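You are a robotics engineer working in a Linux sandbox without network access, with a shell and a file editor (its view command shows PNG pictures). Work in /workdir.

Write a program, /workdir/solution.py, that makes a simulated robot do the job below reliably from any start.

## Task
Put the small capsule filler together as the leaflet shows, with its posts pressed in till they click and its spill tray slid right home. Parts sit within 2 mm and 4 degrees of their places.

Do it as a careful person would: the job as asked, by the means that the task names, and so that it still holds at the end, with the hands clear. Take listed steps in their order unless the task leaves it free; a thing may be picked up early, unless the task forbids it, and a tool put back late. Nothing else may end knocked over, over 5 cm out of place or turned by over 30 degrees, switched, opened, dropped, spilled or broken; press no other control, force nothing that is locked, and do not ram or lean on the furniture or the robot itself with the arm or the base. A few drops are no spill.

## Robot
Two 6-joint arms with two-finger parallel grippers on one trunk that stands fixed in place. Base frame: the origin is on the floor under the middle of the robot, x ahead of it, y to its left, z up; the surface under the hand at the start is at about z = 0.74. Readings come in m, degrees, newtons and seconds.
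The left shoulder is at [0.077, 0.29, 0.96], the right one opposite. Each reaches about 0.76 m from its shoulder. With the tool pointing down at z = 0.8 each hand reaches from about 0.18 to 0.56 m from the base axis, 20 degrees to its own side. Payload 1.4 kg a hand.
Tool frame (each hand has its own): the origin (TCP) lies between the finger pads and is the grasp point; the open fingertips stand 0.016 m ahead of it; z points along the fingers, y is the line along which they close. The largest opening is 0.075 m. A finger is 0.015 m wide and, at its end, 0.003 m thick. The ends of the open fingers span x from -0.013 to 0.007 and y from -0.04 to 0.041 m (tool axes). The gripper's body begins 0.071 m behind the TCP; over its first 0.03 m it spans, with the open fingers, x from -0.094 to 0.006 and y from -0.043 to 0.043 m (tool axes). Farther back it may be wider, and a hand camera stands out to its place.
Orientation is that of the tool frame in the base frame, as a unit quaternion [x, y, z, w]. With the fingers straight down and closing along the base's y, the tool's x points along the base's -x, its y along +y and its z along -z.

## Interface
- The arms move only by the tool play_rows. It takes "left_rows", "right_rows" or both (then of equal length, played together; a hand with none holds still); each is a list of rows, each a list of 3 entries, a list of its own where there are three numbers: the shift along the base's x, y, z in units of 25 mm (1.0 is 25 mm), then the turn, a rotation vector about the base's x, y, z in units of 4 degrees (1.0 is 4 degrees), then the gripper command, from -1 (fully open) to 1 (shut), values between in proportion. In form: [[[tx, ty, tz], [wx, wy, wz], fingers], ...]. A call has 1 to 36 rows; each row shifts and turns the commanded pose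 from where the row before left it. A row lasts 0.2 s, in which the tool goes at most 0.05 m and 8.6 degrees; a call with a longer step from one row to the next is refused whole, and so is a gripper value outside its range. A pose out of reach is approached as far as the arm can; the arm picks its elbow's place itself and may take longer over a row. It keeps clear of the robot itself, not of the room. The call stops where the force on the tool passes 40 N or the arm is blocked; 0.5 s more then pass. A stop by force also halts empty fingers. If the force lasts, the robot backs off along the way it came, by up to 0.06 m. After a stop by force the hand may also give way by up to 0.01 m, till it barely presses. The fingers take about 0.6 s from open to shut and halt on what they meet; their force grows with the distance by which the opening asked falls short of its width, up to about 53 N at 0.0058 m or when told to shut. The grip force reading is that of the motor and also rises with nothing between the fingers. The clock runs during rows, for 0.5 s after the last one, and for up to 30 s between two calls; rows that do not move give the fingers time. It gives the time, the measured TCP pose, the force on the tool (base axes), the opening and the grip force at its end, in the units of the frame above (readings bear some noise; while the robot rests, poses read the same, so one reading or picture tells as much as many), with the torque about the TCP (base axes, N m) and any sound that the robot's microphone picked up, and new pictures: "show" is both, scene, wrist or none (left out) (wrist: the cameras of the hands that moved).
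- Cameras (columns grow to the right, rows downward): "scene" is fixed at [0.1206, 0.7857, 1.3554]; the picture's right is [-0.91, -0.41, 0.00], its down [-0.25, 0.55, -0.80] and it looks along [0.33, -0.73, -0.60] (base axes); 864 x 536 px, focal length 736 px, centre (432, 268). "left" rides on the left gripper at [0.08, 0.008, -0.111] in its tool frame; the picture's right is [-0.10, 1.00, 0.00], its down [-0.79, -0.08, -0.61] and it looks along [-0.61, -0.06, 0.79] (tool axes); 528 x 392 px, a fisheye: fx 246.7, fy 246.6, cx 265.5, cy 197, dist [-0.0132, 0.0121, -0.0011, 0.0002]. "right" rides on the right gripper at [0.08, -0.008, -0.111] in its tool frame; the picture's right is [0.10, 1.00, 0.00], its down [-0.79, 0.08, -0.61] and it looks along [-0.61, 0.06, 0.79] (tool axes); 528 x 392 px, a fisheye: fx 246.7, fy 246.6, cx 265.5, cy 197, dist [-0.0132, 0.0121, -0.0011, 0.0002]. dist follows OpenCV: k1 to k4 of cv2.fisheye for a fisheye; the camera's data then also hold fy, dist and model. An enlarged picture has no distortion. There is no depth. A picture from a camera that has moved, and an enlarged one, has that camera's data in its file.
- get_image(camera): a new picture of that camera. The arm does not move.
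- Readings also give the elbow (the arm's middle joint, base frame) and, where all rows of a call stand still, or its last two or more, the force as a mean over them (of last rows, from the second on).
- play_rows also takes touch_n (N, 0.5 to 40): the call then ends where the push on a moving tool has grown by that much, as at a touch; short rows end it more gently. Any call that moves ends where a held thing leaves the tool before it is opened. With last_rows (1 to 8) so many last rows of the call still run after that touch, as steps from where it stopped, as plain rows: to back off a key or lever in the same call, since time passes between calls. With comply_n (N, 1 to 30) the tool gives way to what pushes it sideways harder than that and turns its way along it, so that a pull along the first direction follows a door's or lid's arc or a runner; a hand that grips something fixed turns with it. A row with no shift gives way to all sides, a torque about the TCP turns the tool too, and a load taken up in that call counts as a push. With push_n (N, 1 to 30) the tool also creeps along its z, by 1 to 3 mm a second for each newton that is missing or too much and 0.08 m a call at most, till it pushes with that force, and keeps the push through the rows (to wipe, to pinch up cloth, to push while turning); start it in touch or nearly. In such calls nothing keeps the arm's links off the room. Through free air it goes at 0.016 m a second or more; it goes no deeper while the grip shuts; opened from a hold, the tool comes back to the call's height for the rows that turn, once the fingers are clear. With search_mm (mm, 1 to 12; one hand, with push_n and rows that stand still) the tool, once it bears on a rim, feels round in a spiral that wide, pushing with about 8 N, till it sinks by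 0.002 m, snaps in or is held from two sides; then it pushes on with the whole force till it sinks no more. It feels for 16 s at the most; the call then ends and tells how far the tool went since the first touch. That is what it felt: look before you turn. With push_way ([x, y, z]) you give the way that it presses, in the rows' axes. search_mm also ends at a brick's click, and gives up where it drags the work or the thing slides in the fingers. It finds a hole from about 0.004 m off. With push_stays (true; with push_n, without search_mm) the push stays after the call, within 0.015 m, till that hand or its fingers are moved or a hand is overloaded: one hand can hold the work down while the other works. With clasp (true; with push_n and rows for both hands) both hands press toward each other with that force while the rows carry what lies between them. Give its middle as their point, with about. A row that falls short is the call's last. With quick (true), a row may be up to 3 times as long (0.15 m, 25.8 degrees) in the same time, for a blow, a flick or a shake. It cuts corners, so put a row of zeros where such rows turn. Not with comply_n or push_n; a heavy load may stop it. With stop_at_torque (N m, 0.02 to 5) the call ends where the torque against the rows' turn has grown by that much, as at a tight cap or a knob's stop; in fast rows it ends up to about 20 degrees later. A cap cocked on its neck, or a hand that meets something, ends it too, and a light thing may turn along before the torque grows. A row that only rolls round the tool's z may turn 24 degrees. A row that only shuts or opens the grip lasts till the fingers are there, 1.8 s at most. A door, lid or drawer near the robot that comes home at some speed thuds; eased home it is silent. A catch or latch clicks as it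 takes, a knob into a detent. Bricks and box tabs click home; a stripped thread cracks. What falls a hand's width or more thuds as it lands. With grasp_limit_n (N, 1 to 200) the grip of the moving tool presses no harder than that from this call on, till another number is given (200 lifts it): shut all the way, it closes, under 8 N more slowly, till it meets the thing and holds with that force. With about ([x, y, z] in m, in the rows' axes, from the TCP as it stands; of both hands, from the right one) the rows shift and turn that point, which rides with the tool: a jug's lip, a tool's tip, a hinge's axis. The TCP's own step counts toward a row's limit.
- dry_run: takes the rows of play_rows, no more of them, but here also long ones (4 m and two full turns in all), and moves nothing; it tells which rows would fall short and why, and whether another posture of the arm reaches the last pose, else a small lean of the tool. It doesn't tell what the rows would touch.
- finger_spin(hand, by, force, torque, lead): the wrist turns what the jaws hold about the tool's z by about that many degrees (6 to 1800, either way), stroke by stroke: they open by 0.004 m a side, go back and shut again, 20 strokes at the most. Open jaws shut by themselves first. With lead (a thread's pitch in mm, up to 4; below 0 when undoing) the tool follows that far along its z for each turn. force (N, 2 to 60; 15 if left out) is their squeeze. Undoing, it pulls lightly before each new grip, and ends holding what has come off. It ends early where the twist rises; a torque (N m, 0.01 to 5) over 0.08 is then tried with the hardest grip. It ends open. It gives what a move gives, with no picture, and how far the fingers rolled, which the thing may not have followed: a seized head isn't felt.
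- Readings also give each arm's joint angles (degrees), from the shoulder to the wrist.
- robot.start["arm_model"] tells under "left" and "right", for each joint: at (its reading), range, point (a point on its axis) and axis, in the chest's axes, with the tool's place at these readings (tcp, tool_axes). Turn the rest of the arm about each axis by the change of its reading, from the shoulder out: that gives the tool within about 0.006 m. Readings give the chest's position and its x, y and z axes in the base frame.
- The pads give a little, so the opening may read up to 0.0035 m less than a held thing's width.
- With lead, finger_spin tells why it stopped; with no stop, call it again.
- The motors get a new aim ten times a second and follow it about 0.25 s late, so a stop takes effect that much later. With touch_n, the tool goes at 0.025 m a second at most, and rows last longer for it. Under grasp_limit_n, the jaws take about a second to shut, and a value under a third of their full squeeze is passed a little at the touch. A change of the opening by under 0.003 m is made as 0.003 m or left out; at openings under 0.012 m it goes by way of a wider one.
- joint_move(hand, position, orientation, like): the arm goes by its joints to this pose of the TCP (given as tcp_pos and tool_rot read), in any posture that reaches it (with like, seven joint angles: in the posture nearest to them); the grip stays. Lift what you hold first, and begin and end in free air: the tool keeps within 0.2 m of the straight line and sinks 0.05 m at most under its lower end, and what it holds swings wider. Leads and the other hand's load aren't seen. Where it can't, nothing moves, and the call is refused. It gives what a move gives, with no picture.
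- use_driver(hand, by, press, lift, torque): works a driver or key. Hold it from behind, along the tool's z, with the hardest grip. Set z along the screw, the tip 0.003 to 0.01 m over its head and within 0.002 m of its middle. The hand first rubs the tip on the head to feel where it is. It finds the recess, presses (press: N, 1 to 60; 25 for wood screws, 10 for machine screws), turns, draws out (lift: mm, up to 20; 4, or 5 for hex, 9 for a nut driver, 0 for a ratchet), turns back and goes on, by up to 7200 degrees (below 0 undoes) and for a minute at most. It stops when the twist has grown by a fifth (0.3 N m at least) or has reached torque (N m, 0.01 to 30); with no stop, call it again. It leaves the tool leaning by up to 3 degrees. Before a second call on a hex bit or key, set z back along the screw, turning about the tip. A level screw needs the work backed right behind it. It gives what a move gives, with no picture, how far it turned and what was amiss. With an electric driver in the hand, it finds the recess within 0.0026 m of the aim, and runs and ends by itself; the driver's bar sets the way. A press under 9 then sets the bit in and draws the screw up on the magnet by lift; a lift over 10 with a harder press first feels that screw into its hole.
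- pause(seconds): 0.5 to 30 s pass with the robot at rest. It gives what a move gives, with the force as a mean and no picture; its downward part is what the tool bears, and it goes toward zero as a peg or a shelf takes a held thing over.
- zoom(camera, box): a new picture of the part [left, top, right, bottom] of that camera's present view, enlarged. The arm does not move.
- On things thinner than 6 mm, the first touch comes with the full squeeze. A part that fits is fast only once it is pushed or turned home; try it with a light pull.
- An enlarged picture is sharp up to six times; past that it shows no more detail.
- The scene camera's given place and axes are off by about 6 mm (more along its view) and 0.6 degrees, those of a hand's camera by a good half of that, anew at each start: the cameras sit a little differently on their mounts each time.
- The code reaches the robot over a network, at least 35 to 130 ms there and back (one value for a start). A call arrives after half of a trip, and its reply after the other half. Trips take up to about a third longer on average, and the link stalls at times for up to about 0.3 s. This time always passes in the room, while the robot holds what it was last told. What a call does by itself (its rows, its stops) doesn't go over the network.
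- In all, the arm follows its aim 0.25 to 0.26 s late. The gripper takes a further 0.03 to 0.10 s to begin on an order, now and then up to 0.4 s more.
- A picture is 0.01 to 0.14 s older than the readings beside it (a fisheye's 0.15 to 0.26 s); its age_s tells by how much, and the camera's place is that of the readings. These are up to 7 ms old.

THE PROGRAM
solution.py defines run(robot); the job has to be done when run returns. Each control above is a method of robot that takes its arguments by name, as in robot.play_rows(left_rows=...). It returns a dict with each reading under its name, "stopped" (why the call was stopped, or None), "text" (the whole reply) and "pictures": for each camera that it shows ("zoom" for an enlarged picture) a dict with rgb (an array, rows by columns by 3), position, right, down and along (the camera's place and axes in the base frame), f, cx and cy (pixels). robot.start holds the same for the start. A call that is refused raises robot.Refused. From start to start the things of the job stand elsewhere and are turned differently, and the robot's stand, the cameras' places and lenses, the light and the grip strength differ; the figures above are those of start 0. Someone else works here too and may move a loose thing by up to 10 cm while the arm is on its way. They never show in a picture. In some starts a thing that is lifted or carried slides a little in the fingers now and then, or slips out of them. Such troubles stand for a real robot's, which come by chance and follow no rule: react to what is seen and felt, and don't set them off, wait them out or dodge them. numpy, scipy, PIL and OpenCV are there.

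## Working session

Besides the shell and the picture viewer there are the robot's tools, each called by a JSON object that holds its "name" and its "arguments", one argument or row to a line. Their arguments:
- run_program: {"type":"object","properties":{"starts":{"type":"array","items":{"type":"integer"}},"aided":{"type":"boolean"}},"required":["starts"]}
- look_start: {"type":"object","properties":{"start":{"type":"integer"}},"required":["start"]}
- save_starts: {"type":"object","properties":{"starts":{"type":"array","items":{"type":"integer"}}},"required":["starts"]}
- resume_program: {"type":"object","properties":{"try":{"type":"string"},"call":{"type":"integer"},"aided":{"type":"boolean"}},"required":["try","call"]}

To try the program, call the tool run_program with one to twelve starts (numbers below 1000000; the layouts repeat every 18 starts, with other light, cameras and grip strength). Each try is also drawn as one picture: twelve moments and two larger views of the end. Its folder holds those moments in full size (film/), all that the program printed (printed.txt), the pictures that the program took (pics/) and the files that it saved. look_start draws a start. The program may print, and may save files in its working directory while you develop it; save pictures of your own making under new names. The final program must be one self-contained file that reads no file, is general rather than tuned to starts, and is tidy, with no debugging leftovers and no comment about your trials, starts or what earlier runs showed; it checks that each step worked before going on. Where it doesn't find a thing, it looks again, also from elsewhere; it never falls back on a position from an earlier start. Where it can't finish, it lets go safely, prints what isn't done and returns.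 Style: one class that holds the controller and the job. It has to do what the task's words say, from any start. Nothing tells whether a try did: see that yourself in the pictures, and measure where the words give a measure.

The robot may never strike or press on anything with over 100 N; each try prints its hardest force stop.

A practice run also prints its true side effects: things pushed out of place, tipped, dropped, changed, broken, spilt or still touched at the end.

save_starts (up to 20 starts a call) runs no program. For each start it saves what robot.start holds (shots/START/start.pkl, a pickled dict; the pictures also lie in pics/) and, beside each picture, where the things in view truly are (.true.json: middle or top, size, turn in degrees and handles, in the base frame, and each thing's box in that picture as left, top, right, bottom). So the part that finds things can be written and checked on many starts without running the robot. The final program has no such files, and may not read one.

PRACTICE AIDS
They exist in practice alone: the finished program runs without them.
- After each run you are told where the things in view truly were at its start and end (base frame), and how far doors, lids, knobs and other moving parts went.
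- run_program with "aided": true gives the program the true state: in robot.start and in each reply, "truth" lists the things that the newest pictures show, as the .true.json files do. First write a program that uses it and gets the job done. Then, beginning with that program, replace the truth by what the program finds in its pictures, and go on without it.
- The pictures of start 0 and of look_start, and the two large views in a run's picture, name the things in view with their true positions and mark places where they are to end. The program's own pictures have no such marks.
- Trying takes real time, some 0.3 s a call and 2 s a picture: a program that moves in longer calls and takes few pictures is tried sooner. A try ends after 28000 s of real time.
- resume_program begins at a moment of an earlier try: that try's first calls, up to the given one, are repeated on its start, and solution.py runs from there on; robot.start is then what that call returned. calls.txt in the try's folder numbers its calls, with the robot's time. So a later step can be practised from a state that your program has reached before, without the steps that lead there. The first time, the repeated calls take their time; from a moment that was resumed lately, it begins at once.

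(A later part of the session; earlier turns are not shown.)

```bash
cd /workdir && cat dev/arms.py dev/debug.py solution.py
```

```text
from shapes import *

# ---- the arms

JOINTS = [0, 1, 3, 4, 5, 6]
STIFFNESS = np.array([80, 80, 80, 10, 10, 10])
FRICTION = np.array([0.27, 0.75, 0.4, 0.35, 0.4, 0.38]) * DEG
WIDEST = 75
PINCH = np.array([1, 0, FINGERTIP - 3]) * MM


def pointing(yaw, lean=0.0, tip=0.0):
    """Tool axes: fingers down, heading by yaw, leaning ahead and to the side (degrees)."""
    return Rotation.from_euler("ZYX", [yaw, -lean, tip], degrees=True).as_matrix() @ np.diag([-1.0, 1, -1])


def grip_pose(grip, stance):
    """The tool's frame for a grip on a thing that rests at a stance."""
    tool = pose((0, 0, 0), pointing(grip.heading, grip.lean, grip.tip))
    tips = np.array([(x, y * grip.width / 2, FINGERTIP) for x in (7, -5) for y in (1, -1)]) * MM
    tool[:3, 3] = grip.place - np.r_[carry(tool, PINCH)[:2], carry(tool, tips)[:, 2].min()]
    return stance @ tool


def read_pose(reply, side):
    return pose(reply[side + "_tcp_pos"], Rotation.from_quat(reply[side + "_tool_rot"]).as_matrix())


def make_arm(start, side):
    model, chest = start["arm_model"][side], np.array(start["chest position"])
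    home = pose(model["tcp"] + chest, Rotation.from_matrix(np.transpose(model["tool_axes"])).as_matrix())
    lens = {key: value for key, value in start["pictures"][side].items() if key != "rgb"}
    mount = inverse(read_pose(start, side)) @ camera_frame(lens)
    return Record(side=side, home=home, zero=np.array(model["at"])[JOINTS] * DEG, limits=np.array(model["range"])[JOINTS].T * DEG,
                  points=np.array(model["point"])[JOINTS] + chest, axes=unit(np.array(model["axis"])[JOINTS]),
                  lens=lens, given_mount=mount, mount=mount, offsets=np.zeros(6), bias=np.zeros(6), friction=FRICTION.copy(),
                  shift=np.zeros(3), aim=None, opening=WIDEST, held=None, parked=False)


def forward(arm, joints):
    """The tool's frame and its Jacobian."""
    rotation, shift, axes, points = np.eye(3), np.zeros(3), np.empty((6, 3)), np.empty((6, 3))
    for k, angle in enumerate(joints - arm.zero):
        axes[k], points[k] = rotation @ arm.axes[k], rotation @ arm.points[k] + shift
        rotation = rotation @ turn(arm.axes[k] * angle)
        shift = points[k] - rotation @ arm.points[k]
    tool = pose(shift, rotation) @ arm.home
    jacobian = np.vstack([np.cross(axes, tool[:3, 3] - points).T, axes.T])
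    tool[:3, 3] += arm.shift
    return tool, jacobian


def bearing(arm, place):
    x, y = np.asarray(place)[:2] - arm.points[0, :2] - arm.shift[:2]
    return np.arctan2(y, x)


def solve(arm, tool, joints=None):
    """Joint angles that put the tool at a frame, and by how much (m) they miss it."""
    if joints is None:
        azimuth, sense = bearing(arm, carry(tool, (-0.044, 0, -0.16))), np.sign(arm.axes[0, 2])
        roll = wrap(np.arctan2(-tool[0, 1], tool[1, 1]) - azimuth)
        joints = np.array([sense * azimuth, 0.5, 1.7, 0.8, np.pi / 2, -sense * roll])
    for _ in range(16):
        frame, jacobian = forward(arm, joints)
        error = difference(tool, frame)
        if np.abs(error).max() < 3e-5:
            break
        step = np.linalg.solve(jacobian.T @ jacobian + 2e-5 * np.eye(6), jacobian.T @ error)
        joints = joints + step * min(1, 0.5 / np.abs(step).max())
        joints[2] = max(joints[2], 20 * DEG)
    return joints, np.abs(error * (1, 1, 1, 0.2, 0.2, 0.2)).max()


def strain(arm, tool):
    """0 for an easy pose, growing toward the ends of the arm's reach, infinite beyond them."""
    shoulder = arm.points[0] + arm.shift
    if not 150 < apart(carry(tool, (-0.044, 0, -0.2)), shoulder) < 560 or apart(carry(tool, arm.mount[:3, 3]), shoulder) < 110:
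        return np.inf
    joints, miss = solve(arm, tool)
    joints = joints - arm.offsets
    room = min((joints - arm.limits[0]).min(), (arm.limits[1] - joints).min(), joints[2] - 24 * DEG) / DEG
    if miss > 0.5 * MM or room < 4:
        return np.inf
    return max(0, 1 - room / 18) * 2 + max(0, 1 - joints[2] / (75 * DEG)) * 2


def adjust(arms, sightings):
    """Fit each arm's joint offsets, camera mount and shift to sightings of the fingers and of things that lie level."""
    marks = {sighting.mark: sighting.frame for sighting in sightings if sighting.mark}
    columns = {arm.side: np.arange(15) + 15 * k for k, arm in enumerate(arms)}
    columns.update({mark: np.arange(3) + 30 + 3 * k for k, mark in enumerate(marks)})

    def errors(x, sighting):
        arm = sighting.arm
        camera, place = nudge(arm.given_mount, x[6:12] * UNITS), np.eye(4)
        if sighting.mark:
            camera = pose(x[12:15] * MM - arm.shift) @ forward(arm, sighting.joints + x[:6] * DEG)[0] @ camera
            place = nudge(marks[sighting.mark], np.r_[x[15:17], 0, 0, 0, x[17]] * UNITS)
        return sighting.weight @ (difference(camera @ sighting.seen, place) / UNITS)

    prior = np.diag(np.r_[np.tile((1, 1.2, 1.2, 3.5, 2.5, 3, 4, 4, 4, 0.4, 0.4, 0.4, 99, 99, 99), 2), np.full(3 * len(marks), 99.0)] ** -2)
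    x, terms = np.zeros(len(prior)), []
    for arm in arms:
        x[columns[arm.side]] = np.r_[arm.offsets / DEG, difference(arm.mount, arm.given_mount) / UNITS, arm.shift / MM]
        usual = forward(arm, solve(arm, pose((0.38, 0.6 * arm.points[0, 1], 0.85), pointing(0)))[0])[1]
        fingertip = np.c_[usual[:3] * DEG / MM, np.zeros((3, 6)), np.eye(3)] / 5
        prior[np.ix_(columns[arm.side], columns[arm.side])] += fingertip.T @ fingertip
    for sighting in sightings:
        used = np.r_[columns[sighting.arm.side], columns.get(sighting.mark, [])].astype(int)
        terms.append((sighting, used, approx_fprime(x[used], errors, 0.01, sighting)))
    for tolerance in (30, 6, 3, 2.5, 2.5):
        normal, gradient = prior.copy(), prior @ x
        for sighting, used, jacobian in terms:
            error = errors(x[used], sighting)
            weight = 1 / (1 + error @ error / tolerance ** 2 / 2)
            normal[np.ix_(used, used)] += weight * jacobian.T @ jacobian
            gradient[used] += weight * jacobian.T @ error
        x -= np.linalg.solve(normal, gradient)
    for arm in arms:
        found = x[columns[arm.side]]
        arm.offsets, arm.mount, arm.shift = found[:6] * DEG, nudge(arm.given_mount, found[6:12] * UNITS), found[12:] * MM
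    return [np.linalg.norm(errors(x[used], sighting)) for sighting, used, _ in terms]
import sys; sys.path.insert(0,'/workdir/dev')
from job import *
import pickle,time,os,traceback
np.set_printoptions(precision=2,suppress=True,linewidth=200)
def draw(view,part,frame,im=None,col=(0,255,0)):
    if im is None:
        im=view.rgb[...,::-1].copy(); m=view.clear==0; im[m]=im[m]*0.85+np.array([38,0,20])*0.99
    e=edges_seen(part,frame,view)
    if len(e)==0: return im
    p,n,_=in_picture(view,frame,e)
    for a,b in zip(p,n):
        if np.abs(a).max()>5000: continue
        t=np.array([b[1],-b[0]])*0.8
        cv2.line(im,tuple(((a-t)*16).round().astype(int).tolist()),tuple(((a+t)*16).round().astype(int).tolist()),col,1,cv2.LINE_AA,4)
    return im
def show(F):
    return '(%.1f %.1f %.1f yaw %.1f tilt %.1f)'%(*(F[:3,3]/MM),heading(F)/DEG,np.arccos(min(1,abs(F[2,2])))/DEG)
class Spy:
    def __init__(s,robot,job): s.r=robot;s.j=job;s.start=robot.start;s.n=0;s.truth=robot.start.get('truth')
    def __getattr__(s,k):
        f=getattr(s.r,k)
        if not callable(f) or k=='Refused': return f
        def g(**a):
            r=f(**a); s.n+=1
            if r.get('truth'): s.truth=r['truth']
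            extra={k:v for k,v in r.items() if not any(w in k for w in('tcp_pos','tool_rot','wrist_','finger_gap','gripper_force','joint','elbow','chest','text','time','pictures','truth','mean force')) and v}
            if extra and k!='zoom': s.j.log('reply',extra)
            return r
        return g
class Debug(Job):
    def __init__(s,robot):
        s.f=open('log.txt','a',buffering=1); s.k=0; s.t0=time.time(); os.makedirs('dbg',exist_ok=True)
        super().__init__(Spy(robot,s))
    def log(s,*a): print('[%d]'%s.robot.n,*a,file=s.f)
    def true(s,name): return [(t['centre'],t['yaw'],t['tilt']) for t in s.robot.truth or [] if name in t['name']]
    def dump(s):
        for t in s.things: s.log('   ',t.kind.name,show(t.frame),'%.2f'%getattr(t,'score',0))
    def save(s,tag):
        d={k:v for k,v in vars(s).items() if k not in('robot','f','reply','t0')}; d['calls']=s.robot.n
        pickle.dump(d,open(tag+'.state','wb')); s.log('saved',tag)
    @classmethod
    def load(c,robot,path):
        s=c.__new__(c); d=pickle.load(open('/workdir/runs/'+path+'.state','rb')); vars(s).update(d)
        s.f=open('log.txt','a',buffering=1); s.k=0; s.t0=time.time(); os.makedirs('dbg',exist_ok=True)
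        s.robot=Spy(robot,s); s.robot.n=d['calls']; s.kinds=all_kinds()
        for t in s.things+[a.held for a in s.arms if a.held]:
            same=t.shape is t.kind.shape; t.kind=s.kinds[t.kind.name]
            if same: t.shape=t.kind.shape
        s.read(robot.start); return s
    def trace(s,what,*d):
        if what=='fits':
            name,view,part,fits=d; s.k+=1
            im=draw(view,part,fits[0].frame) if fits else view.rgb[...,::-1].copy()
            for f in fits[1:]:
                if f.score>0.5 and np.linalg.norm(f.frame[:3,3]-fits[0].frame[:3,3])>0.01: draw(view,part,f.frame,im,(0,255,255))
            cv2.putText(im,'%s %s'%(name,' '.join('%.2f'%f.score for f in fits[:4])),(60,18),0,0.55,(255,255,255),1)
            cv2.imwrite('dbg/%03d.jpg'%s.k,im,[cv2.IMWRITE_JPEG_QUALITY,92])
            if getattr(s,'keep',0): pickle.dump(dict(name=name,rgb=view.rgb,f=view.f,centre=view.centre,camera=view.camera,clear=np.packbits(view.clear),frame=fits[0].frame if fits else None),open('dbg/%03d.pkl'%s.k,'wb'))
            s.log('#%d'%s.k,name,' '.join('%.2f'%f.score for f in fits[:5]),show(fits[0].frame) if fits else '',fits[0].count if fits else '')
        else: s.log(what,*[show(x) if getattr(x,'shape',0)==(4,4) else round(x,2) if isinstance(x,float) else x for x in d])

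def guard(f):
    def run(robot):
        try: f(robot)
        except Exception as e:
            open('log.txt','a').write(traceback.format_exc()); print('EXC',repr(e)[:150])
    return run
import sys; sys.path.insert(0,'/workdir/dev')
from debug import *
@guard
def run(robot):
    s=Debug.load(robot,'016_start0/base'); s.keep=1
    s.fit_spill_tray(); s.save('spill')
    for x,y in sorted(POST_PLACES,key=lambda p:p[1]): s.fit_post(x,y)
    s.save('posts')
```

```bash
cd /workdir && sed -n 1,420p dev/job.py
```

```text
from arms import *

TABLE = 0.74
TRAY_FLOOR = TABLE + 4 * MM
Trouble = RuntimeError
LOOKALIKES = {"spacer": ("spacer", "lying spacer"), "post": ("racked post",)}


class Job:
    def __init__(self, robot):
        self.robot = robot
        self.left, self.right = self.arms = [make_arm(robot.start, side) for side in ("left", "right")]
        self.kinds = all_kinds()
        self.things, self.sightings, self.sounds = [], [], []
        self.base, self.noted = None, 0
        self.read(robot.start)

    # ---- moving

    def read(self, reply):
        self.reply = reply
        self.sounds += [str(value) for key, value in reply.items() if "sound" in key and value]
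        for arm in self.arms:
            angles = np.array(reply[arm.side + "_joint angles"])[JOINTS] * DEG
            exact = solve(arm, pose(arm.shift) @ read_pose(reply, arm.side), angles)[0]
            arm.joints = angles + np.clip(exact - angles, -0.06 * DEG, 0.06 * DEG)
            arm.gap = reply[arm.side + "_finger_gap"] / MM
            arm.aim = arm.joints if arm.aim is None else arm.aim

    def tool(self, arm):
        return forward(arm, arm.joints + arm.offsets)[0]

    def play(self, arm, aims, hold=1):
        """Send joint aims as rows."""
        fingers, rows = float(np.clip(1 - 2 * arm.opening / WIDEST, -1, 1)), []
        for joints in aims:
            step = difference(forward(arm, joints)[0], forward(arm, arm.aim)[0])
            count = int(max(np.linalg.norm(step[:3]) / 0.048, np.linalg.norm(step[3:]) / (8.3 * DEG))) + 1
            rows += [[(step[:3] / count / 0.025).tolist(), (step[3:] / count / (4 * DEG)).tolist(), fingers]] * count
            arm.aim = joints
        rows += [[[0, 0, 0], [0, 0, 0], fingers]] * hold
        for first in range(0, len(rows), 36):
            self.read(self.robot.play_rows(**{arm.side + "_rows": rows[first:first + 36]}))
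            short = [key for key in self.reply if "out of reach" in key]
            if self.reply["stopped"] or short:
                arm.aim = arm.joints
                raise Trouble(f"the {arm.side} arm stopped: {self.reply['stopped'] or self.reply[short[0]]}")

    def route(self, arm, targets, pace):
        """Joint readings, one for each row, along straight lines through the targets."""
        joints, route = arm.joints + arm.offsets, []
        for target in targets:
            start = forward(arm, joints)[0]
            end, miss = solve(arm, target)
            if miss > 3 * MM:
                raise Trouble(f"a place is out of the {arm.side} arm's reach")
            length = np.linalg.norm(target[:3, 3] - start[:3, 3])
            count = int(1.4 * max(length / (pace * MM), np.abs(end - joints).max() / (min(8, 0.4 * pace) * DEG))) + 1
            for share in (1 - np.cos(np.arange(1, count + 1) / count * np.pi)) / 2:
                between = joints + share * (end - joints)
                frame = pose(start[:3, 3] + share * (target[:3, 3] - start[:3, 3]), forward(arm, between)[0][:3, :3])
                exact, miss = solve(arm, frame, between)
                route.append(np.clip((exact if miss < MM else between) - arm.offsets, arm.limits[0] + 2 * DEG, arm.limits[1] - 2 * DEG))
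            joints = end
        return route

    def follow(self, arm, route, force=(0, 0, 0), hold=1):
        """Lead the joints along a route, ahead by what their friction and the wanted force (one, or one a row) take."""
        forces = np.broadcast_to(force, (len(route), 3)) + (UP * arm.held.kind.weight if arm.held else 0)
        last, sense, aims = arm.joints.copy(), np.zeros(6), []
        for joints, push in zip(route, forces):
            moving = np.abs(joints - last) > 0.1 * DEG
            sense[moving], last[moving] = np.sign(joints - last)[moving], joints[moving]
            aims.append(joints + arm.bias + sense * arm.friction + forward(arm, joints + arm.offsets)[1][:3].T @ push / STIFFNESS)
        self.play(arm, aims, hold)
        return sense

    def move(self, arm, *targets, pace=30):
        """A move through free air, from which the arm learns its friction and sag."""
        arm.parked = False
        start, route = arm.joints, self.route(arm, targets, pace)
        sense = self.follow(arm, route, hold=2)
        if not (arm.held and arm.held.kind.weight > 2):
            lag = np.clip(route[-1] - arm.joints, -DEG, DEG) * (np.abs(route[-1] - start) > DEG)
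            arm.bias += 0.15 * lag
            arm.friction = np.clip(arm.friction + 0.1 * lag * sense, 0.3 * FRICTION, 3 * FRICTION)

    def slide(self, arm, *targets, pace=4, force=(0, 0, 0)):
        """A slow move that may touch things."""
        self.follow(arm, self.route(arm, targets, pace), force)

    def trim(self, arm, point, goal, within=0.5):
        """Bring a point of the tool over a goal by small turns of the wrist."""
        for attempt in range(8):
            tool, jacobian = forward(arm, arm.joints + arm.offsets)
            error = (goal - carry(tool, point))[:2]
            self.trace("trim", attempt, error / MM)
            if np.linalg.norm(error) < (within + 0.05 * attempt) * MM:
                return
            swing = (jacobian[:3] + np.cross(jacobian[3:].T, tool[:3, :3] @ point).T)[:2, 3:5]
            step = np.r_[0, 0, 0, np.linalg.solve(swing, error), 0]
            step[np.abs(step) < 0.07 * DEG] = 0
            back = np.where(np.abs(step) < 0.3 * DEG, -0.4 * DEG * np.sign(step), 0)
            self.follow(arm, [arm.joints + back] * 2 + [arm.joints + (back + step) / 2, arm.joints + step])

    def open(self, arm, opening):
        arm.opening = opening
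        self.play(arm, [], hold=4)

    def park(self, *arms):
        for arm in arms:
            if not arm.parked:
                tool = self.tool(arm)
                place = (arm.points[0] + arm.shift)[:2] + (0.22, 0.06 * np.sign(arm.points[0, 1]))
                self.move(arm, raised(tool, max(0, 0.87 - tool[2, 3]) / MM), pose((*place, 0.97), pointing(bearing(arm, place) / DEG)))
                arm.parked = True

    def distances(self, part, frame, ignore=()):
        """How far (mm) a shape at a frame is from each of the things near it."""
        middle, radius = size_of(part)
        return [distance(part, frame, thing.shape, thing.frame) for thing in self.things if all(thing is not other for other in ignore)
                and apart(carry(frame, middle), thing.frame[:3, 3]) < radius + thing.radius + 25]

    def cost(self, arm, tool, hand, ignore=()):
        """How awkward a pose is, for the arm's reach and for what stands round the hand."""
        effort = strain(arm, tool)
        if effort == np.inf:
            return effort
        over_floor = (carry(tool, hand.points[hand.points[:, 2] < -10 * MM])[:, 2].min() - TRAY_FLOOR) / MM
        return effort + 3 * np.exp(-np.array([over_floor] + self.distances(hand, tool, ignore)) / 3).sum()

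    def travel(self, arm, target, low=30):
        """Go to a pose by the lowest way that is clear, with the other arm out of the way."""
        self.park(*(other for other in self.arms if other is not arm))
        start, hand = self.tool(arm), hand_shape(max(arm.gap, arm.opening))
        bodies = [(hand, np.eye(4))] + ([(arm.held.shape, arm.held.grip)] if arm.held else [])

        def room(tool):
            return min(min([(carry(tool @ grip, part.points)[:, 2].min() - TABLE) / MM + 18 - low] + self.distances(part, tool @ grip))
                       for part, grip in bodies)

        wanted, ways = min(18, room(start), room(target)) - 1.5, []
        for lift in (None, 0, 15, 30, 50, 70, 90):
            height = max(start[2, 3], target[2, 3]) / MM + (lift or 0)
            way = [] if lift is None else [raised(end, height - end[2, 3] / MM) for end in (start, target) if height > end[2, 3] / MM + 1]
            if all(solve(arm, frame)[1] < 2 * MM for frame in way):
                ways.append((min(room(forward(arm, joints + arm.offsets)[0]) for joints in self.route(arm, way + [target], 22)), way))
                if ways[-1][0] >= wanted:
                    break
        self.move(arm, *max(ways, key=lambda way: way[0])[1], target, pace=20 if arm.held else 30)

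    # ---- looking

    def look(self, arm, centre, radius):
        """An enlarged view round a place, with the fingers left out."""
        tool = self.tool(arm)
        x, y, z = carry(inverse(tool @ arm.mount), centre)
        lens, angle = arm.lens, np.arctan2(np.hypot(x, y), z)
        middle = np.array([lens["cx"], lens["cy"]]) + lens["f"] * angle * unit(np.array([x, y]))
        half = max(20, lens["f"] * np.arctan(radius * MM / np.linalg.norm((x, y, z))))
        box = np.clip(np.r_[middle - half, middle + half], (0, 0, 40, 40), (488, 352, 528, 392))
        picture = self.robot.zoom(camera=arm.side, box=[int(value) for value in box])["pictures"]["zoom"]
        bare = make_view(picture, tool @ arm.mount)
        view = covered(bare, finger_shape(arm.gap), tool)
        view.bare = bare
        return view

    def view_pose(self, arm, centre, height, roll=0, lean=0):
        """A pose, at most this high (mm) and as near to the wish as the arm allows, whose camera shows a place."""
        options, hand = [], hand_shape(arm.opening)
        for slant in (0, 10, 20, 30, 40):
            for scale in (1, 0.8, 0.6, 1.6):
                for less_roll in (1, 0.5):
                    tool = pose((0, 0, 0), pointing(bearing(arm, centre) / DEG + roll * less_roll, slant))
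                    sight = tool[:3, :3] @ (-np.sin(14 * DEG), 0, np.cos(14 * DEG))
                    camera = tool[:3, :3] @ arm.mount[:3, 3]
                    lift = max(height * scale, min(height, 100)) * MM
                    tool[:3, 3] = centre + sight * (lift + camera[2]) / sight[2] - camera
                    outward = (tool[:3, 3] - arm.points[0] - arm.shift)[:2]
                    tool[:2, 3] += unit(outward) * max(0, 0.21 - np.linalg.norm(outward))
                    options.append((abs(slant - lean) / 10 + 6 * abs(1 - scale) + 3 * (1 - less_roll), tool))
        for _, tool in sorted(options, key=lambda option: option[0]):
            if strain(arm, tool) < 2.5 and min(self.distances(hand, tool) + [99]) > 14:
                return tool
        raise Trouble(f"the {arm.side} camera can't be brought over a place")

    def fits(self, arm, view, sort, frame, reach, yaws, cell, tries=4):
        """Fits of a sort of thing in a view, best first."""
        known = sum(sighting.arm is arm for sighting in self.sightings)
        prior = spread(8, 2.5, sort.slack, 5) if known > 5 else spread(10, 6, 2.5, 4) if known > 2 else spread(12, 10, 5, 5)
        fits = search(view, sort.shape, frame, reach, yaws if sort.period else [0], prior, cell, tries)
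        self.trace("fits", sort.name, view, sort.shape, fits)
        return fits

    def sweep(self, arm, name, centre, reach, height=255):
        """Look from high up for a big thing within reach (mm) of a place."""
        sort = self.kinds[name]
        size = size_of(sort.shape)[1]
        self.travel(arm, self.view_pose(arm, centre, height))
        view = self.look(arm, centre, min(reach + size, 280))
        fit = self.fits(arm, view, sort, pose(centre), reach, range(0, sort.period, 3), max(2.5, size / 50), 5)[0]
        return (fit, view) if fit.score > sort.good else None

    def seek(self, arm, name, centre, reach):
        """Find a big thing and note it, looking from round about too if the first look fails."""
        for shift in ((0, 0), (-70, 0), (50, 80), (50, -80), (-50, 120), (-50, -120)):
            found = self.sweep(arm, name, centre + np.r_[shift, 0] * MM, reach, 160 if any(shift) else 255)
            if found:
                return self.note(name, found[0].frame)
        raise Trouble(f"the {name} was not found")

    def note(self, name, frame):
        sort = self.kinds[name]
        middle, radius = size_of(sort.shape)
        self.noted += 1
        thing = Record(kind=sort, shape=sort.shape, frame=frame, radius=radius + np.linalg.norm(middle) / MM, number=self.noted)
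        self.things.append(thing)
        return thing

    def forget(self, *things):
        self.things = [thing for thing in self.things if all(thing is not other for other in things)]

    def known(self, *names):
        return [thing for thing in self.things if thing.kind.name in names]

    def middle(self, thing):
        return carry(thing.frame, size_of(thing.shape)[0])

    def small_things(self, arm, view, names, centre, reach, cell):
        """The best fit at each place where a view shows one of these sorts, as (name, fit)."""
        for thing in self.things:
            if thing.radius > 70 and "post" not in thing.kind.name and thing.kind.name != "plate tray":
                view = covered(view, thing.shape, thing.frame)
        found, chosen = [], []
        for name in names:
            sort = self.kinds[name]
            fits = self.fits(arm, view, sort, pose(centre) @ sort.rest, reach, range(0, sort.period, 12), cell, 7)
            found += [(fit.score - sort.good, name, fit, carry(fit.frame, size_of(sort.shape)[0])) for fit in fits]
        for margin, name, fit, middle in sorted(found, key=lambda entry: -entry[0]):
            if margin > 0 and all(apart(middle, other) > 13 for _, _, other in chosen):
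                chosen.append((name, fit, middle))
        return chosen

    def comb(self, arm, names, centres):
        """Note the small things of these sorts that lie round some places."""
        for centre in centres:
            self.travel(arm, self.view_pose(arm, centre, 170))
            view = self.look(arm, centre, 140)
            for name, fit, middle in self.small_things(arm, view, names, centre, 120, 1.0):
                twins = [thing for thing in self.known(*names) if apart(self.middle(thing), middle) < 14]
                if all(fit.score > twin.score for twin in twins):
                    self.forget(*twins)
                    self.note(name, fit.frame).score = fit.score

    def locate(self, arm, thing, reach=14):
        """Correct a thing's place from where the hand is now; false if it is not there."""
        radius = size_of(thing.shape)[1]
        view = self.look(arm, self.middle(thing), radius + reach + 6)
        fit = self.fits(arm, view, thing.kind, thing.frame, reach, range(-9, 10, 3), min(1.5, 0.4 + radius / 60), 3)[0]
        if fit.score > thing.kind.good:
            thing.frame, thing.score = fit.frame, fit.score
        return fit.score > thing.kind.good

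    # ---- learning where the hands truly are

    def sight(self, arm, fit, view, mark=None, height=TABLE):
        """Learn from a fit of the fingers, or of a marked thing that lies level."""
        tilt = 0.3 if height == TABLE else 0.8
        covariance = np.linalg.inv(fit.info * np.outer(UNITS, UNITS) + 1e-4 * np.eye(6))
        covariance += np.diag(np.square((0.7, 0.7, 0.7, tilt, tilt, 0.2) if mark else (0.1, 0.1, 0.1, 0.4, 0.4, 0.4)))
        seen = inverse(view.camera) @ fit.frame
        self.sightings.append(Record(arm=arm, mark=mark, joints=arm.joints, seen=seen,
                                     frame=flat_pose(*fit.frame[:2, 3], height, heading(fit.frame)),
                                     weight=np.linalg.inv(np.linalg.cholesky(covariance))))
        errors = adjust(self.arms, self.sightings)
        self.trace("adjusted", np.array(errors).round(), arm.offsets / DEG, arm.shift / MM)
        frame = self.tool(arm) @ arm.mount @ seen
        return flat_pose(*frame[:2, 3], height, heading(frame))

    def find_fingers(self, arm):
        sights = []
        for opening in (18, WIDEST):
            self.open(arm, opening)
            view = self.look(arm, carry(self.tool(arm), np.array((5, 0, -10)) * MM), 62).bare
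            view.camera = arm.mount
            sights.append((view, finger_shape(arm.gap)))
        guesses = [pose(np.array([x, y, 0]) * MM) for x in range(-12, 13, 4) for y in range(-8, 9, 4)]
        fits = [refine(sights, guess, spread(5, 5, 0.4, 0.4), 2.5, np.eye(4)) for guess in guesses]
        fit = max(fits, key=lambda fit: fit.score)
        self.trace("fits", "fingers", *sights[0], [fit])
        if fit.score > 0.5:
            self.sight(arm, fit, sights[0][0])

    def calibrate(self, arm, thing, height, views):
        """Look at a thing from several sides: (height, roll, lean) each."""
        mark = thing.number
        for view_height, roll, lean in views:
            self.travel(arm, self.view_pose(arm, self.middle(thing), view_height, roll, lean))
            view = self.look(arm, self.middle(thing), size_of(thing.shape)[1] + 30)
            yaws = [flip + yaw for flip in ((0, 180) if thing is self.base else (0,)) for yaw in range(-9, 10, 3)]
            fit = self.fits(arm, view, thing.kind, thing.frame, 45, yaws, 2, 5)[0]
            if fit.score > thing.kind.good:
                thing.frame = self.sight(arm, fit, view, mark, height)

    def survey(self):
        """Find the trays, the base and the loose parts, and calibrate both hands on them."""
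        self.park(*self.arms)
        trays = []
        for arm, tray, names in ((self.right, "plate tray", ("red plate", "yellow plate", "blue plate", "tamper")),
                                 (self.left, "post tray", ("spill tray",))):
            self.find_fingers(arm)
            found = self.seek(arm, tray, np.array([0.41, arm.points[0, 1], TABLE]), 160)
            self.forget(found)
            centre = np.r_[found.frame[:2, 3], TRAY_FLOOR]
            self.calibrate(arm, self.seek(arm, names[0], centre, 170), TRAY_FLOOR,
                           [(160, 0, 0), (100, 70, 0), (100, -70, 0), (100, 0, 20), (100, 0, 0)])
            trays.append(self.seek(arm, tray, centre - 4 * MM * UP, 60))
            trays[-1].frame = flat_pose(*trays[-1].frame[:2, 3], TABLE, heading(trays[-1].frame))
            for name in names[1:]:
                self.seek(arm, name, centre, 170)
        self.comb(self.left, LOOKALIKES["spacer"] + LOOKALIKES["post"],
                  [centre + np.array([x, y, 0]) * MM for x, y in ((-90, 100), (90, 100), (90, -100), (-90, -100))])
        self.base = self.seek(self.left, "base", (trays[0].frame[:3, 3] + trays[1].frame[:3, 3]) / 2, 120)
        for arm in self.arms:
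            self.calibrate(arm, self.base, TABLE, [(75, 0, 0), (80, 60, 0), (80, -60, 0), (70, 0, 20)])

    # ---- taking and putting

    def stance(self, arm, thing):
        """Where a thing rests; a round thing is taken to face away from the arm."""
        stance = thing.frame @ inverse(thing.kind.rest)
        return stance if thing.kind.period else stance @ flat_pose(0, 0, 0, bearing(arm, stance[:3, 3]) - heading(stance))

    def best_place(self, arm, grip, hand, places, bound=np.inf, ignore=()):
        """The cheapest (cost, frame) of places, each a (cost, frame), for a thing held at a grip."""
        best = (bound, None)
        for price, frame in sorted(places, key=lambda place: place[0]):
            if price < best[0]:
                best = min(best, (price + self.cost(arm, frame @ inverse(grip), hand, ignore), frame), key=lambda place: place[0])
        return best

    def plan(self, arm, thing, places):
        """The (cost, grip) that best suits both the taking of a thing and one of its places."""
        stance = self.stance(arm, thing)
        frame, hands, options = stance @ thing.kind.rest, {}, []
        for grip in thing.kind.grips:
            tool = grip_pose(grip, stance)
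            if grip.opening not in hands:
                hands[grip.opening] = hand_shape(grip.opening)
            options.append((grip.cost + self.cost(arm, tool, hands[grip.opening], [thing]), grip, tool))
        best = (np.inf, None)
        for price, grip, tool in sorted(options, key=lambda option: option[0]):
            if price < best[0]:
                more, place = self.best_place(arm, inverse(tool) @ frame, hands[grip.opening], places, best[0] - price, [thing])
                best = best if place is None else (price + more, grip)
        return best

    def approach(self, arm, thing, places):
        """Hover over a thing and see that it is still there; gives the grip, or None if the thing is gone."""
        for _ in range(4):
            price, grip = self.plan(arm, thing, places)
            if price > 25:
                raise Trouble(f"there is no way to take the {thing.kind.name}")
            self.trace("grip", thing.kind.name, price, grip.heading, grip.lean)
            tool = grip_pose(grip, self.stance(arm, thing))
            hover = thing.shape.points[:, 2].max() / MM - grip.place[2] / MM
            arm.opening = grip.opening
            self.travel(arm, raised(tool, hover + 22))
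            if not self.locate(arm, thing):
                return None
            if np.abs(difference(grip_pose(grip, self.stance(arm, thing)), tool) / UNITS).max() < 8:
                self.move(arm, raised(grip_pose(grip, self.stance(arm, thing)), hover + 5), pace=12)
                return grip if self.locate(arm, thing, 6) else None
        return None

    def take(self, arm, thing, grip):
        """Go down round a thing and shut the fingers on it; false if they came up empty."""
        stance = self.stance(arm, thing)
        tool, frame = grip_pose(grip, stance), stance @ thing.kind.rest
        self.move(arm, raised(tool, 4), pace=8)
        self.trim(arm, PINCH, carry(tool, PINCH), 1.0)
        self.slide(arm, tool, pace=3)
        self.trace("at grip", difference(self.tool(arm), tool) / UNITS)
        return self.shut(arm, thing, frame, grip)

    def shut(self, arm, thing, frame, grip):
        self.open(arm, 0)
        self.trace("gap", arm.gap, grip.width)
        if not grip.width - 6 < arm.gap < grip.width + 2:
            self.open(arm, grip.opening)
            return False
        thing.grip, thing.gap, thing.opening = inverse(self.tool(arm)) @ frame, arm.gap, grip.opening
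        thing.pinched = carry(inverse(frame), carry(grip_pose(grip, frame @ inverse(thing.kind.rest)), PINCH))
        thing.grip[1, 3] -= carry(thing.grip, thing.pinched)[1]
        self.forget(thing)
        arm.held = thing
        return True

    def release(self, arm, rise=30):
        """Open the fingers and lift them off; gives the thing."""
        thing = arm.held
        thing.frame, arm.held = self.tool(arm) @ thing.grip, None
        arm.opening = min(thing.opening, thing.gap + 12)
        self.follow(arm, [arm.joints] * 3)
        self.move(arm, raised(self.tool(arm), rise), pace=8)
        return thing

    # ---- the base

    def base_places(self):
        """Where the base could stand, in easy reach of both hands and with its open side toward the left one."""
        trays = np.array([tray.frame[:3, 3] for tray in self.known("post tray", "plate tray")])
        room_needed = joined(self.base.kind.shape, self.kinds["spill tray"].shape, (0, -56, BASE_TOP))
        places = []
        for x in trays[:, 0].min() + np.arange(-0.05, 0.08, 0.02):
            for y in trays[:, 1].mean() + np.arange(-0.06, 0.061, 0.015):
                frame = flat_pose(x, y, TABLE, bearing(self.right, (x, y)) + np.pi)
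                reach = np.array([apart((x, y), arm.points[0]) for arm in self.arms])
                near = np.array(self.distances(room_needed, frame, [self.base]))
                places.append((np.sum(((reach - 390) / (55, 100)) ** 2) + 4 * np.exp(-near / 12).sum(), frame))
```

```bash
cd /workdir && sed -n '421,900p' dev/job.py
```

```text
        return sorted(places, key=lambda place: place[0])

    def place_base(self):
        """Carry the base, just above the table, to where both hands can work on it."""
        base = self.base
        for _ in range(5):
            goal = self.base_places()[0][1]
            self.trace("base goal", base.frame, goal)
            if apart(goal[:3, 3], base.frame[:3, 3]) < 25 and abs(wrap(heading(goal) - heading(base.frame))) < 15 * DEG:
                return
            places = [(abs(off) / 12, goal @ flat_pose(0, 0, 0, off * DEG)) for off in (0, 10, -10, 45, -45, 90, -90)]
            arm = min(self.arms, key=lambda arm: self.plan(arm, base, places)[0])
            grip = self.approach(arm, base, places)
            if grip and self.take_base(arm, grip):
                place = self.best_place(arm, base.grip, hand_shape(WIDEST), places)[1]
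                self.move(arm, raised(self.tool(arm), 12), pace=5)
                self.trace("lifted", self.tool(arm) @ base.grip, arm.gap)
                self.travel(arm, raised(place @ inverse(base.grip), 12), low=8)
                self.trace("carried", self.tool(arm) @ base.grip, arm.gap)
                self.slide(arm, raised(place @ inverse(base.grip), -2), pace=3)
                self.trace("set", self.tool(arm) @ base.grip, arm.gap)
                self.release(arm)
            self.forget(base)
            self.base = base = self.seek(arm, "base", np.r_[base.frame[:2, 3], TABLE], 120)
            self.calibrate(arm, base, TABLE, [(70, 0, 10)])

    def take_base(self, arm, grip):
        """Hook one finger over the base's front, set the other down behind the back stop, and shut them."""
        base = self.base
        tool = grip_pose(grip, base.frame)
        front = -base.frame[:3, 1] * MM
        self.move(arm, raised(pose(3 * front) @ tool, 7), pace=5)
        self.trace("hook", difference(self.tool(arm), tool) / UNITS)
        self.slide(arm, raised(pose(-4 * front) @ tool, 7), pace=3)
        self.trace("hooked", difference(self.tool(arm), tool) / UNITS)
        self.slide(arm, raised(pose(-4 * front) @ tool, -5), pace=3)
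        self.trace("down", difference(self.tool(arm), tool) / UNITS)
        return self.shut(arm, base, base.frame, grip)

    # ---- fitting parts

    def fetch(self, arm, names, seats):
        """Pick up a part of these sorts in a way that suits one of its seats on the base."""
        places = [(price, self.base.frame @ seat) for price, seat in seats]
        for _ in range(6):
            things = self.known(*names)
            if not things:
                raise Trouble(f"no {names[0]} was found")
            thing = min(things, key=lambda thing: apart(thing.frame[:3, 3], self.base.frame[:3, 3]))
            grip = self.approach(arm, thing, places)
            if grip and self.take(arm, thing, grip):
                if thing.kind.name == "racked post":
                    self.note("socket", thing.frame)
                    thing.kind = self.kinds["post"]
                    thing.shape = thing.kind.shape
                self.move(arm, raised(self.tool(arm), 24), pace=6)
                self.watch_held(arm)
                return
            self.forget(thing)
            if thing.kind.period:
                self.seek(arm, thing.kind.name, thing.frame[:3, 3], 130)
            else:
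                self.comb(arm, names, [thing.frame[:3, 3]])
        raise Trouble(f"the {names[0]} could not be taken")

    def watch_held(self, arm):
        """See how the held part sits in the fingers; gives the view."""
        held, tool = arm.held, self.tool(arm)
        frame = tool @ held.grip
        view = self.look(arm, carry(frame, size_of(held.shape)[0]), size_of(held.shape)[1] + 14)
        lever = frame[:3, 3] - carry(frame, held.pinched)
        mapping = np.kron(np.eye(2), tool[:3, :3])
        mapping[:3, 3:] = np.cross(tool[:3, :3].T, lever).T
        prior = mapping @ np.diag(np.square((1.5, 0.7, 1.2, 0.8, 1.2, 1) * UNITS)) @ mapping.T
        fit = max((refine([(view, held.shape)], frame, prior, blur) for blur in (1, 2.5)), key=lambda fit: fit.score)
        self.trace("fits", "held " + held.kind.name, view, held.shape, [fit])
        self.trace("in hand", np.linalg.solve(mapping, difference(fit.frame, frame)) / UNITS, arm.gap)
        held.grip = inverse(tool) @ fit.frame
        return view

    def watch_base(self, arm, reach=0, views=()):
        """Correct the base's place from where the hand is now."""
        base = self.base
        views = [self.look(arm, self.middle(base), 100 + reach), *views]
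        if arm.held:
            views = [covered(view, arm.held.shape, self.tool(arm) @ arm.held.grip) for view in views]
        level, prior = flat_pose(*base.frame[:2, 3], TABLE, heading(base.frame)), spread(6, 2.5, 0.7, 3)
        frame = search(views[0], base.shape, level, reach, range(-6, 7, 3), prior, 1.5)[0].frame if reach else base.frame
        fit = refine([(view, base.shape) for view in views], frame, prior, 1.5)
        self.trace("fits", "assembly", views[0], base.shape, [fit])
        if fit.score > 0.3:
            base.frame = fit.frame
        return fit.score > 0.3

    def watch(self, arm, reach=0):
        view = self.watch_held(arm)
        if not self.watch_base(arm, reach, [view]) and not self.watch_base(arm, 30):
            raise Trouble("the base is not where it stood")

    def offset(self, arm, seat):
        """Where the held part is (mm, degrees) from a seat, along the base's axes."""
        return difference(inverse(self.base.frame) @ self.tool(arm) @ arm.held.grip, seat) / UNITS

    def over(self, arm, seat, height):
        """The tool's pose that has the held part a height (mm) over a seat."""
        return self.base.frame @ raised(seat, height) @ inverse(arm.held.grip)

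    def bring(self, arm, seats, height):
        """Carry the held part over the best of its seats; gives that seat."""
        hand = hand_shape(min(arm.held.opening, arm.held.gap + 12))
        frame = self.best_place(arm, arm.held.grip, hand, [(price, self.base.frame @ seat) for price, seat in seats])[1]
        if frame is None:
            raise Trouble(f"the {arm.held.kind.name} can't be brought to its place")
        seat = inverse(self.base.frame) @ frame
        self.travel(arm, self.over(arm, seat, height))
        self.watch(arm, 16)
        return seat

    def line_up(self, arm, seat, height):
        """Hold the part a little height (mm) over its seat, exactly in line."""
        self.move(arm, self.over(arm, seat, height), pace=5)
        self.watch(arm)
        if abs(self.offset(arm, seat)[2] - height) > 2 or np.abs(self.offset(arm, seat)[:2]).max() > 4:
            self.move(arm, self.over(arm, seat, height + 8), self.over(arm, seat, height), pace=5)
            self.watch(arm)
        self.trim(arm, arm.held.grip[:3, 3], (self.base.frame @ seat)[:3, 3])
        self.trace("lined up", self.offset(arm, seat))

    def wiggle(self, arm, force, size=1.0):
        """Bear down (N) while the wrist circles a little (degrees)."""
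        angles = np.arange(12) * np.pi / 3
        circle = np.c_[np.zeros((12, 3)), np.cos(angles), np.sin(angles), np.sin(angles / 2)] * size * DEG
        self.follow(arm, [*(arm.joints + circle), arm.joints], -UP * force)

    def thread(self, arm, seat, entry):
        """Lower the held part into or onto its guides, which it meets at a height (mm) over its seat."""
        for attempt in range(8):
            self.line_up(arm, seat, entry + 3)
            self.slide(arm, raised(self.tool(arm), entry - 7 - self.offset(arm, seat)[2]), pace=2.5)
            self.trace("lowered", self.offset(arm, seat))
            if self.offset(arm, seat)[2] > entry - 3.5:
                self.wiggle(arm, 3)
                self.trace("wiggled", self.offset(arm, seat))
            if self.offset(arm, seat)[2] < entry - 3.5:
                return
            self.watch(arm)
            self.trace("stuck", self.offset(arm, seat))
            self.move(arm, raised(self.tool(arm), 10), pace=5)
        raise Trouble(f"the {arm.held.kind.name} does not go in")

    def press(self, arm, force):
        """Push down with a growing force (N) and let off again."""
        ramp = np.r_[np.linspace(0.2, 1, 7), 1, 1]
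        self.follow(arm, [arm.joints] * len(ramp), np.outer(ramp, -UP * force))
        self.trace("pressed", force, self.reply[arm.side + "_wrist_force"], self.sounds)
        self.follow(arm, [arm.joints] * 4, np.outer((0.6, 0.3, 0.1, 0), -UP * force))

    def add(self, thing, seat):
        self.base.shape = joined(self.base.shape, thing.shape, seat[:3, 3] / MM)

    def inspect(self, arm, thing, seat):
        """Where a part that was let go lies (mm, degrees) from its seat."""
        self.watch_base(arm)
        frame = self.base.frame @ seat
        view = self.look(arm, carry(frame, size_of(thing.shape)[0]), size_of(thing.shape)[1] + 14)
        fit = refine([(view, thing.shape)], frame, spread(2, 2, 1, 2), 1.5)
        self.trace("fits", "set " + thing.kind.name, view, thing.shape, [fit])
        offset = difference(inverse(self.base.frame) @ fit.frame, seat) / UNITS
        self.trace("lies", offset)
        return offset

    def round_seats(self, arm, place):
        yaw = bearing(arm, carry(self.base.frame, place * MM)) - heading(self.base.frame)
        return [(abs(off) / 200, flat_pose(*place * MM, yaw + off * DEG)) for off in range(-150, 181, 30)]

    def fit_spill_tray(self):
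        arm, seat = self.left, pose(np.array([0, 0.5, BASE_TOP]) * MM)
        mouth = nudge(seat, np.array([0, -58, 0, 0, 0, 0]) * UNITS)
        self.fetch(arm, ("spill tray",), [(0, mouth)])
        self.bring(arm, [(0, mouth)], 22)
        self.line_up(arm, mouth, 3)
        self.slide(arm, raised(self.tool(arm), -2 - self.offset(arm, mouth)[2]), pace=2.5)
        self.trace("on ledge", self.offset(arm, seat))
        for depth in (-40, -20, 2):
            self.slide(arm, self.over(arm, nudge(seat, np.array([0, depth, 0, 0, 0, 0]) * UNITS), -1.5), pace=3)
            self.trace("slid", self.offset(arm, seat), self.sounds)
            self.watch(arm)
            self.trace("seen", self.offset(arm, seat))
        thing = self.release(arm)
        self.inspect(arm, thing, seat)
        self.add(thing, seat)

    def fit_post(self, x, y):
        arm = self.left
        seats = self.round_seats(arm, np.array([x, y, BASE_TOP - PIN]))
        self.fetch(arm, LOOKALIKES["post"], seats)
        seat = self.bring(arm, seats, PIN + 20)
        self.thread(arm, seat, PIN)
        self.sounds = []
        for force in (5, 10, 16, 23, 30):
            self.press(arm, force)
            self.trace("depth", self.offset(arm, seat))
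            if self.sounds:
                break
        thing = self.release(arm, 35)
        self.inspect(arm, thing, seat)
        self.add(thing, seat)

    def stack(self, arm, names, seats, entry):
        self.fetch(arm, names, seats)
        seat = self.bring(arm, seats, entry + 20)
        self.thread(arm, seat, entry)
        self.slide(arm, raised(self.tool(arm), -2 - self.offset(arm, seat)[2]), pace=4)
        self.trace("down", self.offset(arm, seat))
        if self.offset(arm, seat)[2] > 2:
            self.wiggle(arm, 3)
            self.trace("wiggled", self.offset(arm, seat))
        thing = self.release(arm, entry + 15)
        self.inspect(arm, thing, seat)
        self.add(thing, seat)

    def fit_spacer(self, x, y):
        self.stack(self.left, ("spacer",), self.round_seats(self.left, np.array([x, y, BASE_TOP + COLLAR])), POST_TOP - BASE_TOP - COLLAR)

    def fit_plate(self, name, height, entry):
        self.stack(self.right, (name,), [(0, flat_pose(0, 0, height * MM, yaw)) for yaw in (0, np.pi)], entry)

    def trace(self, *details):
        pass
```

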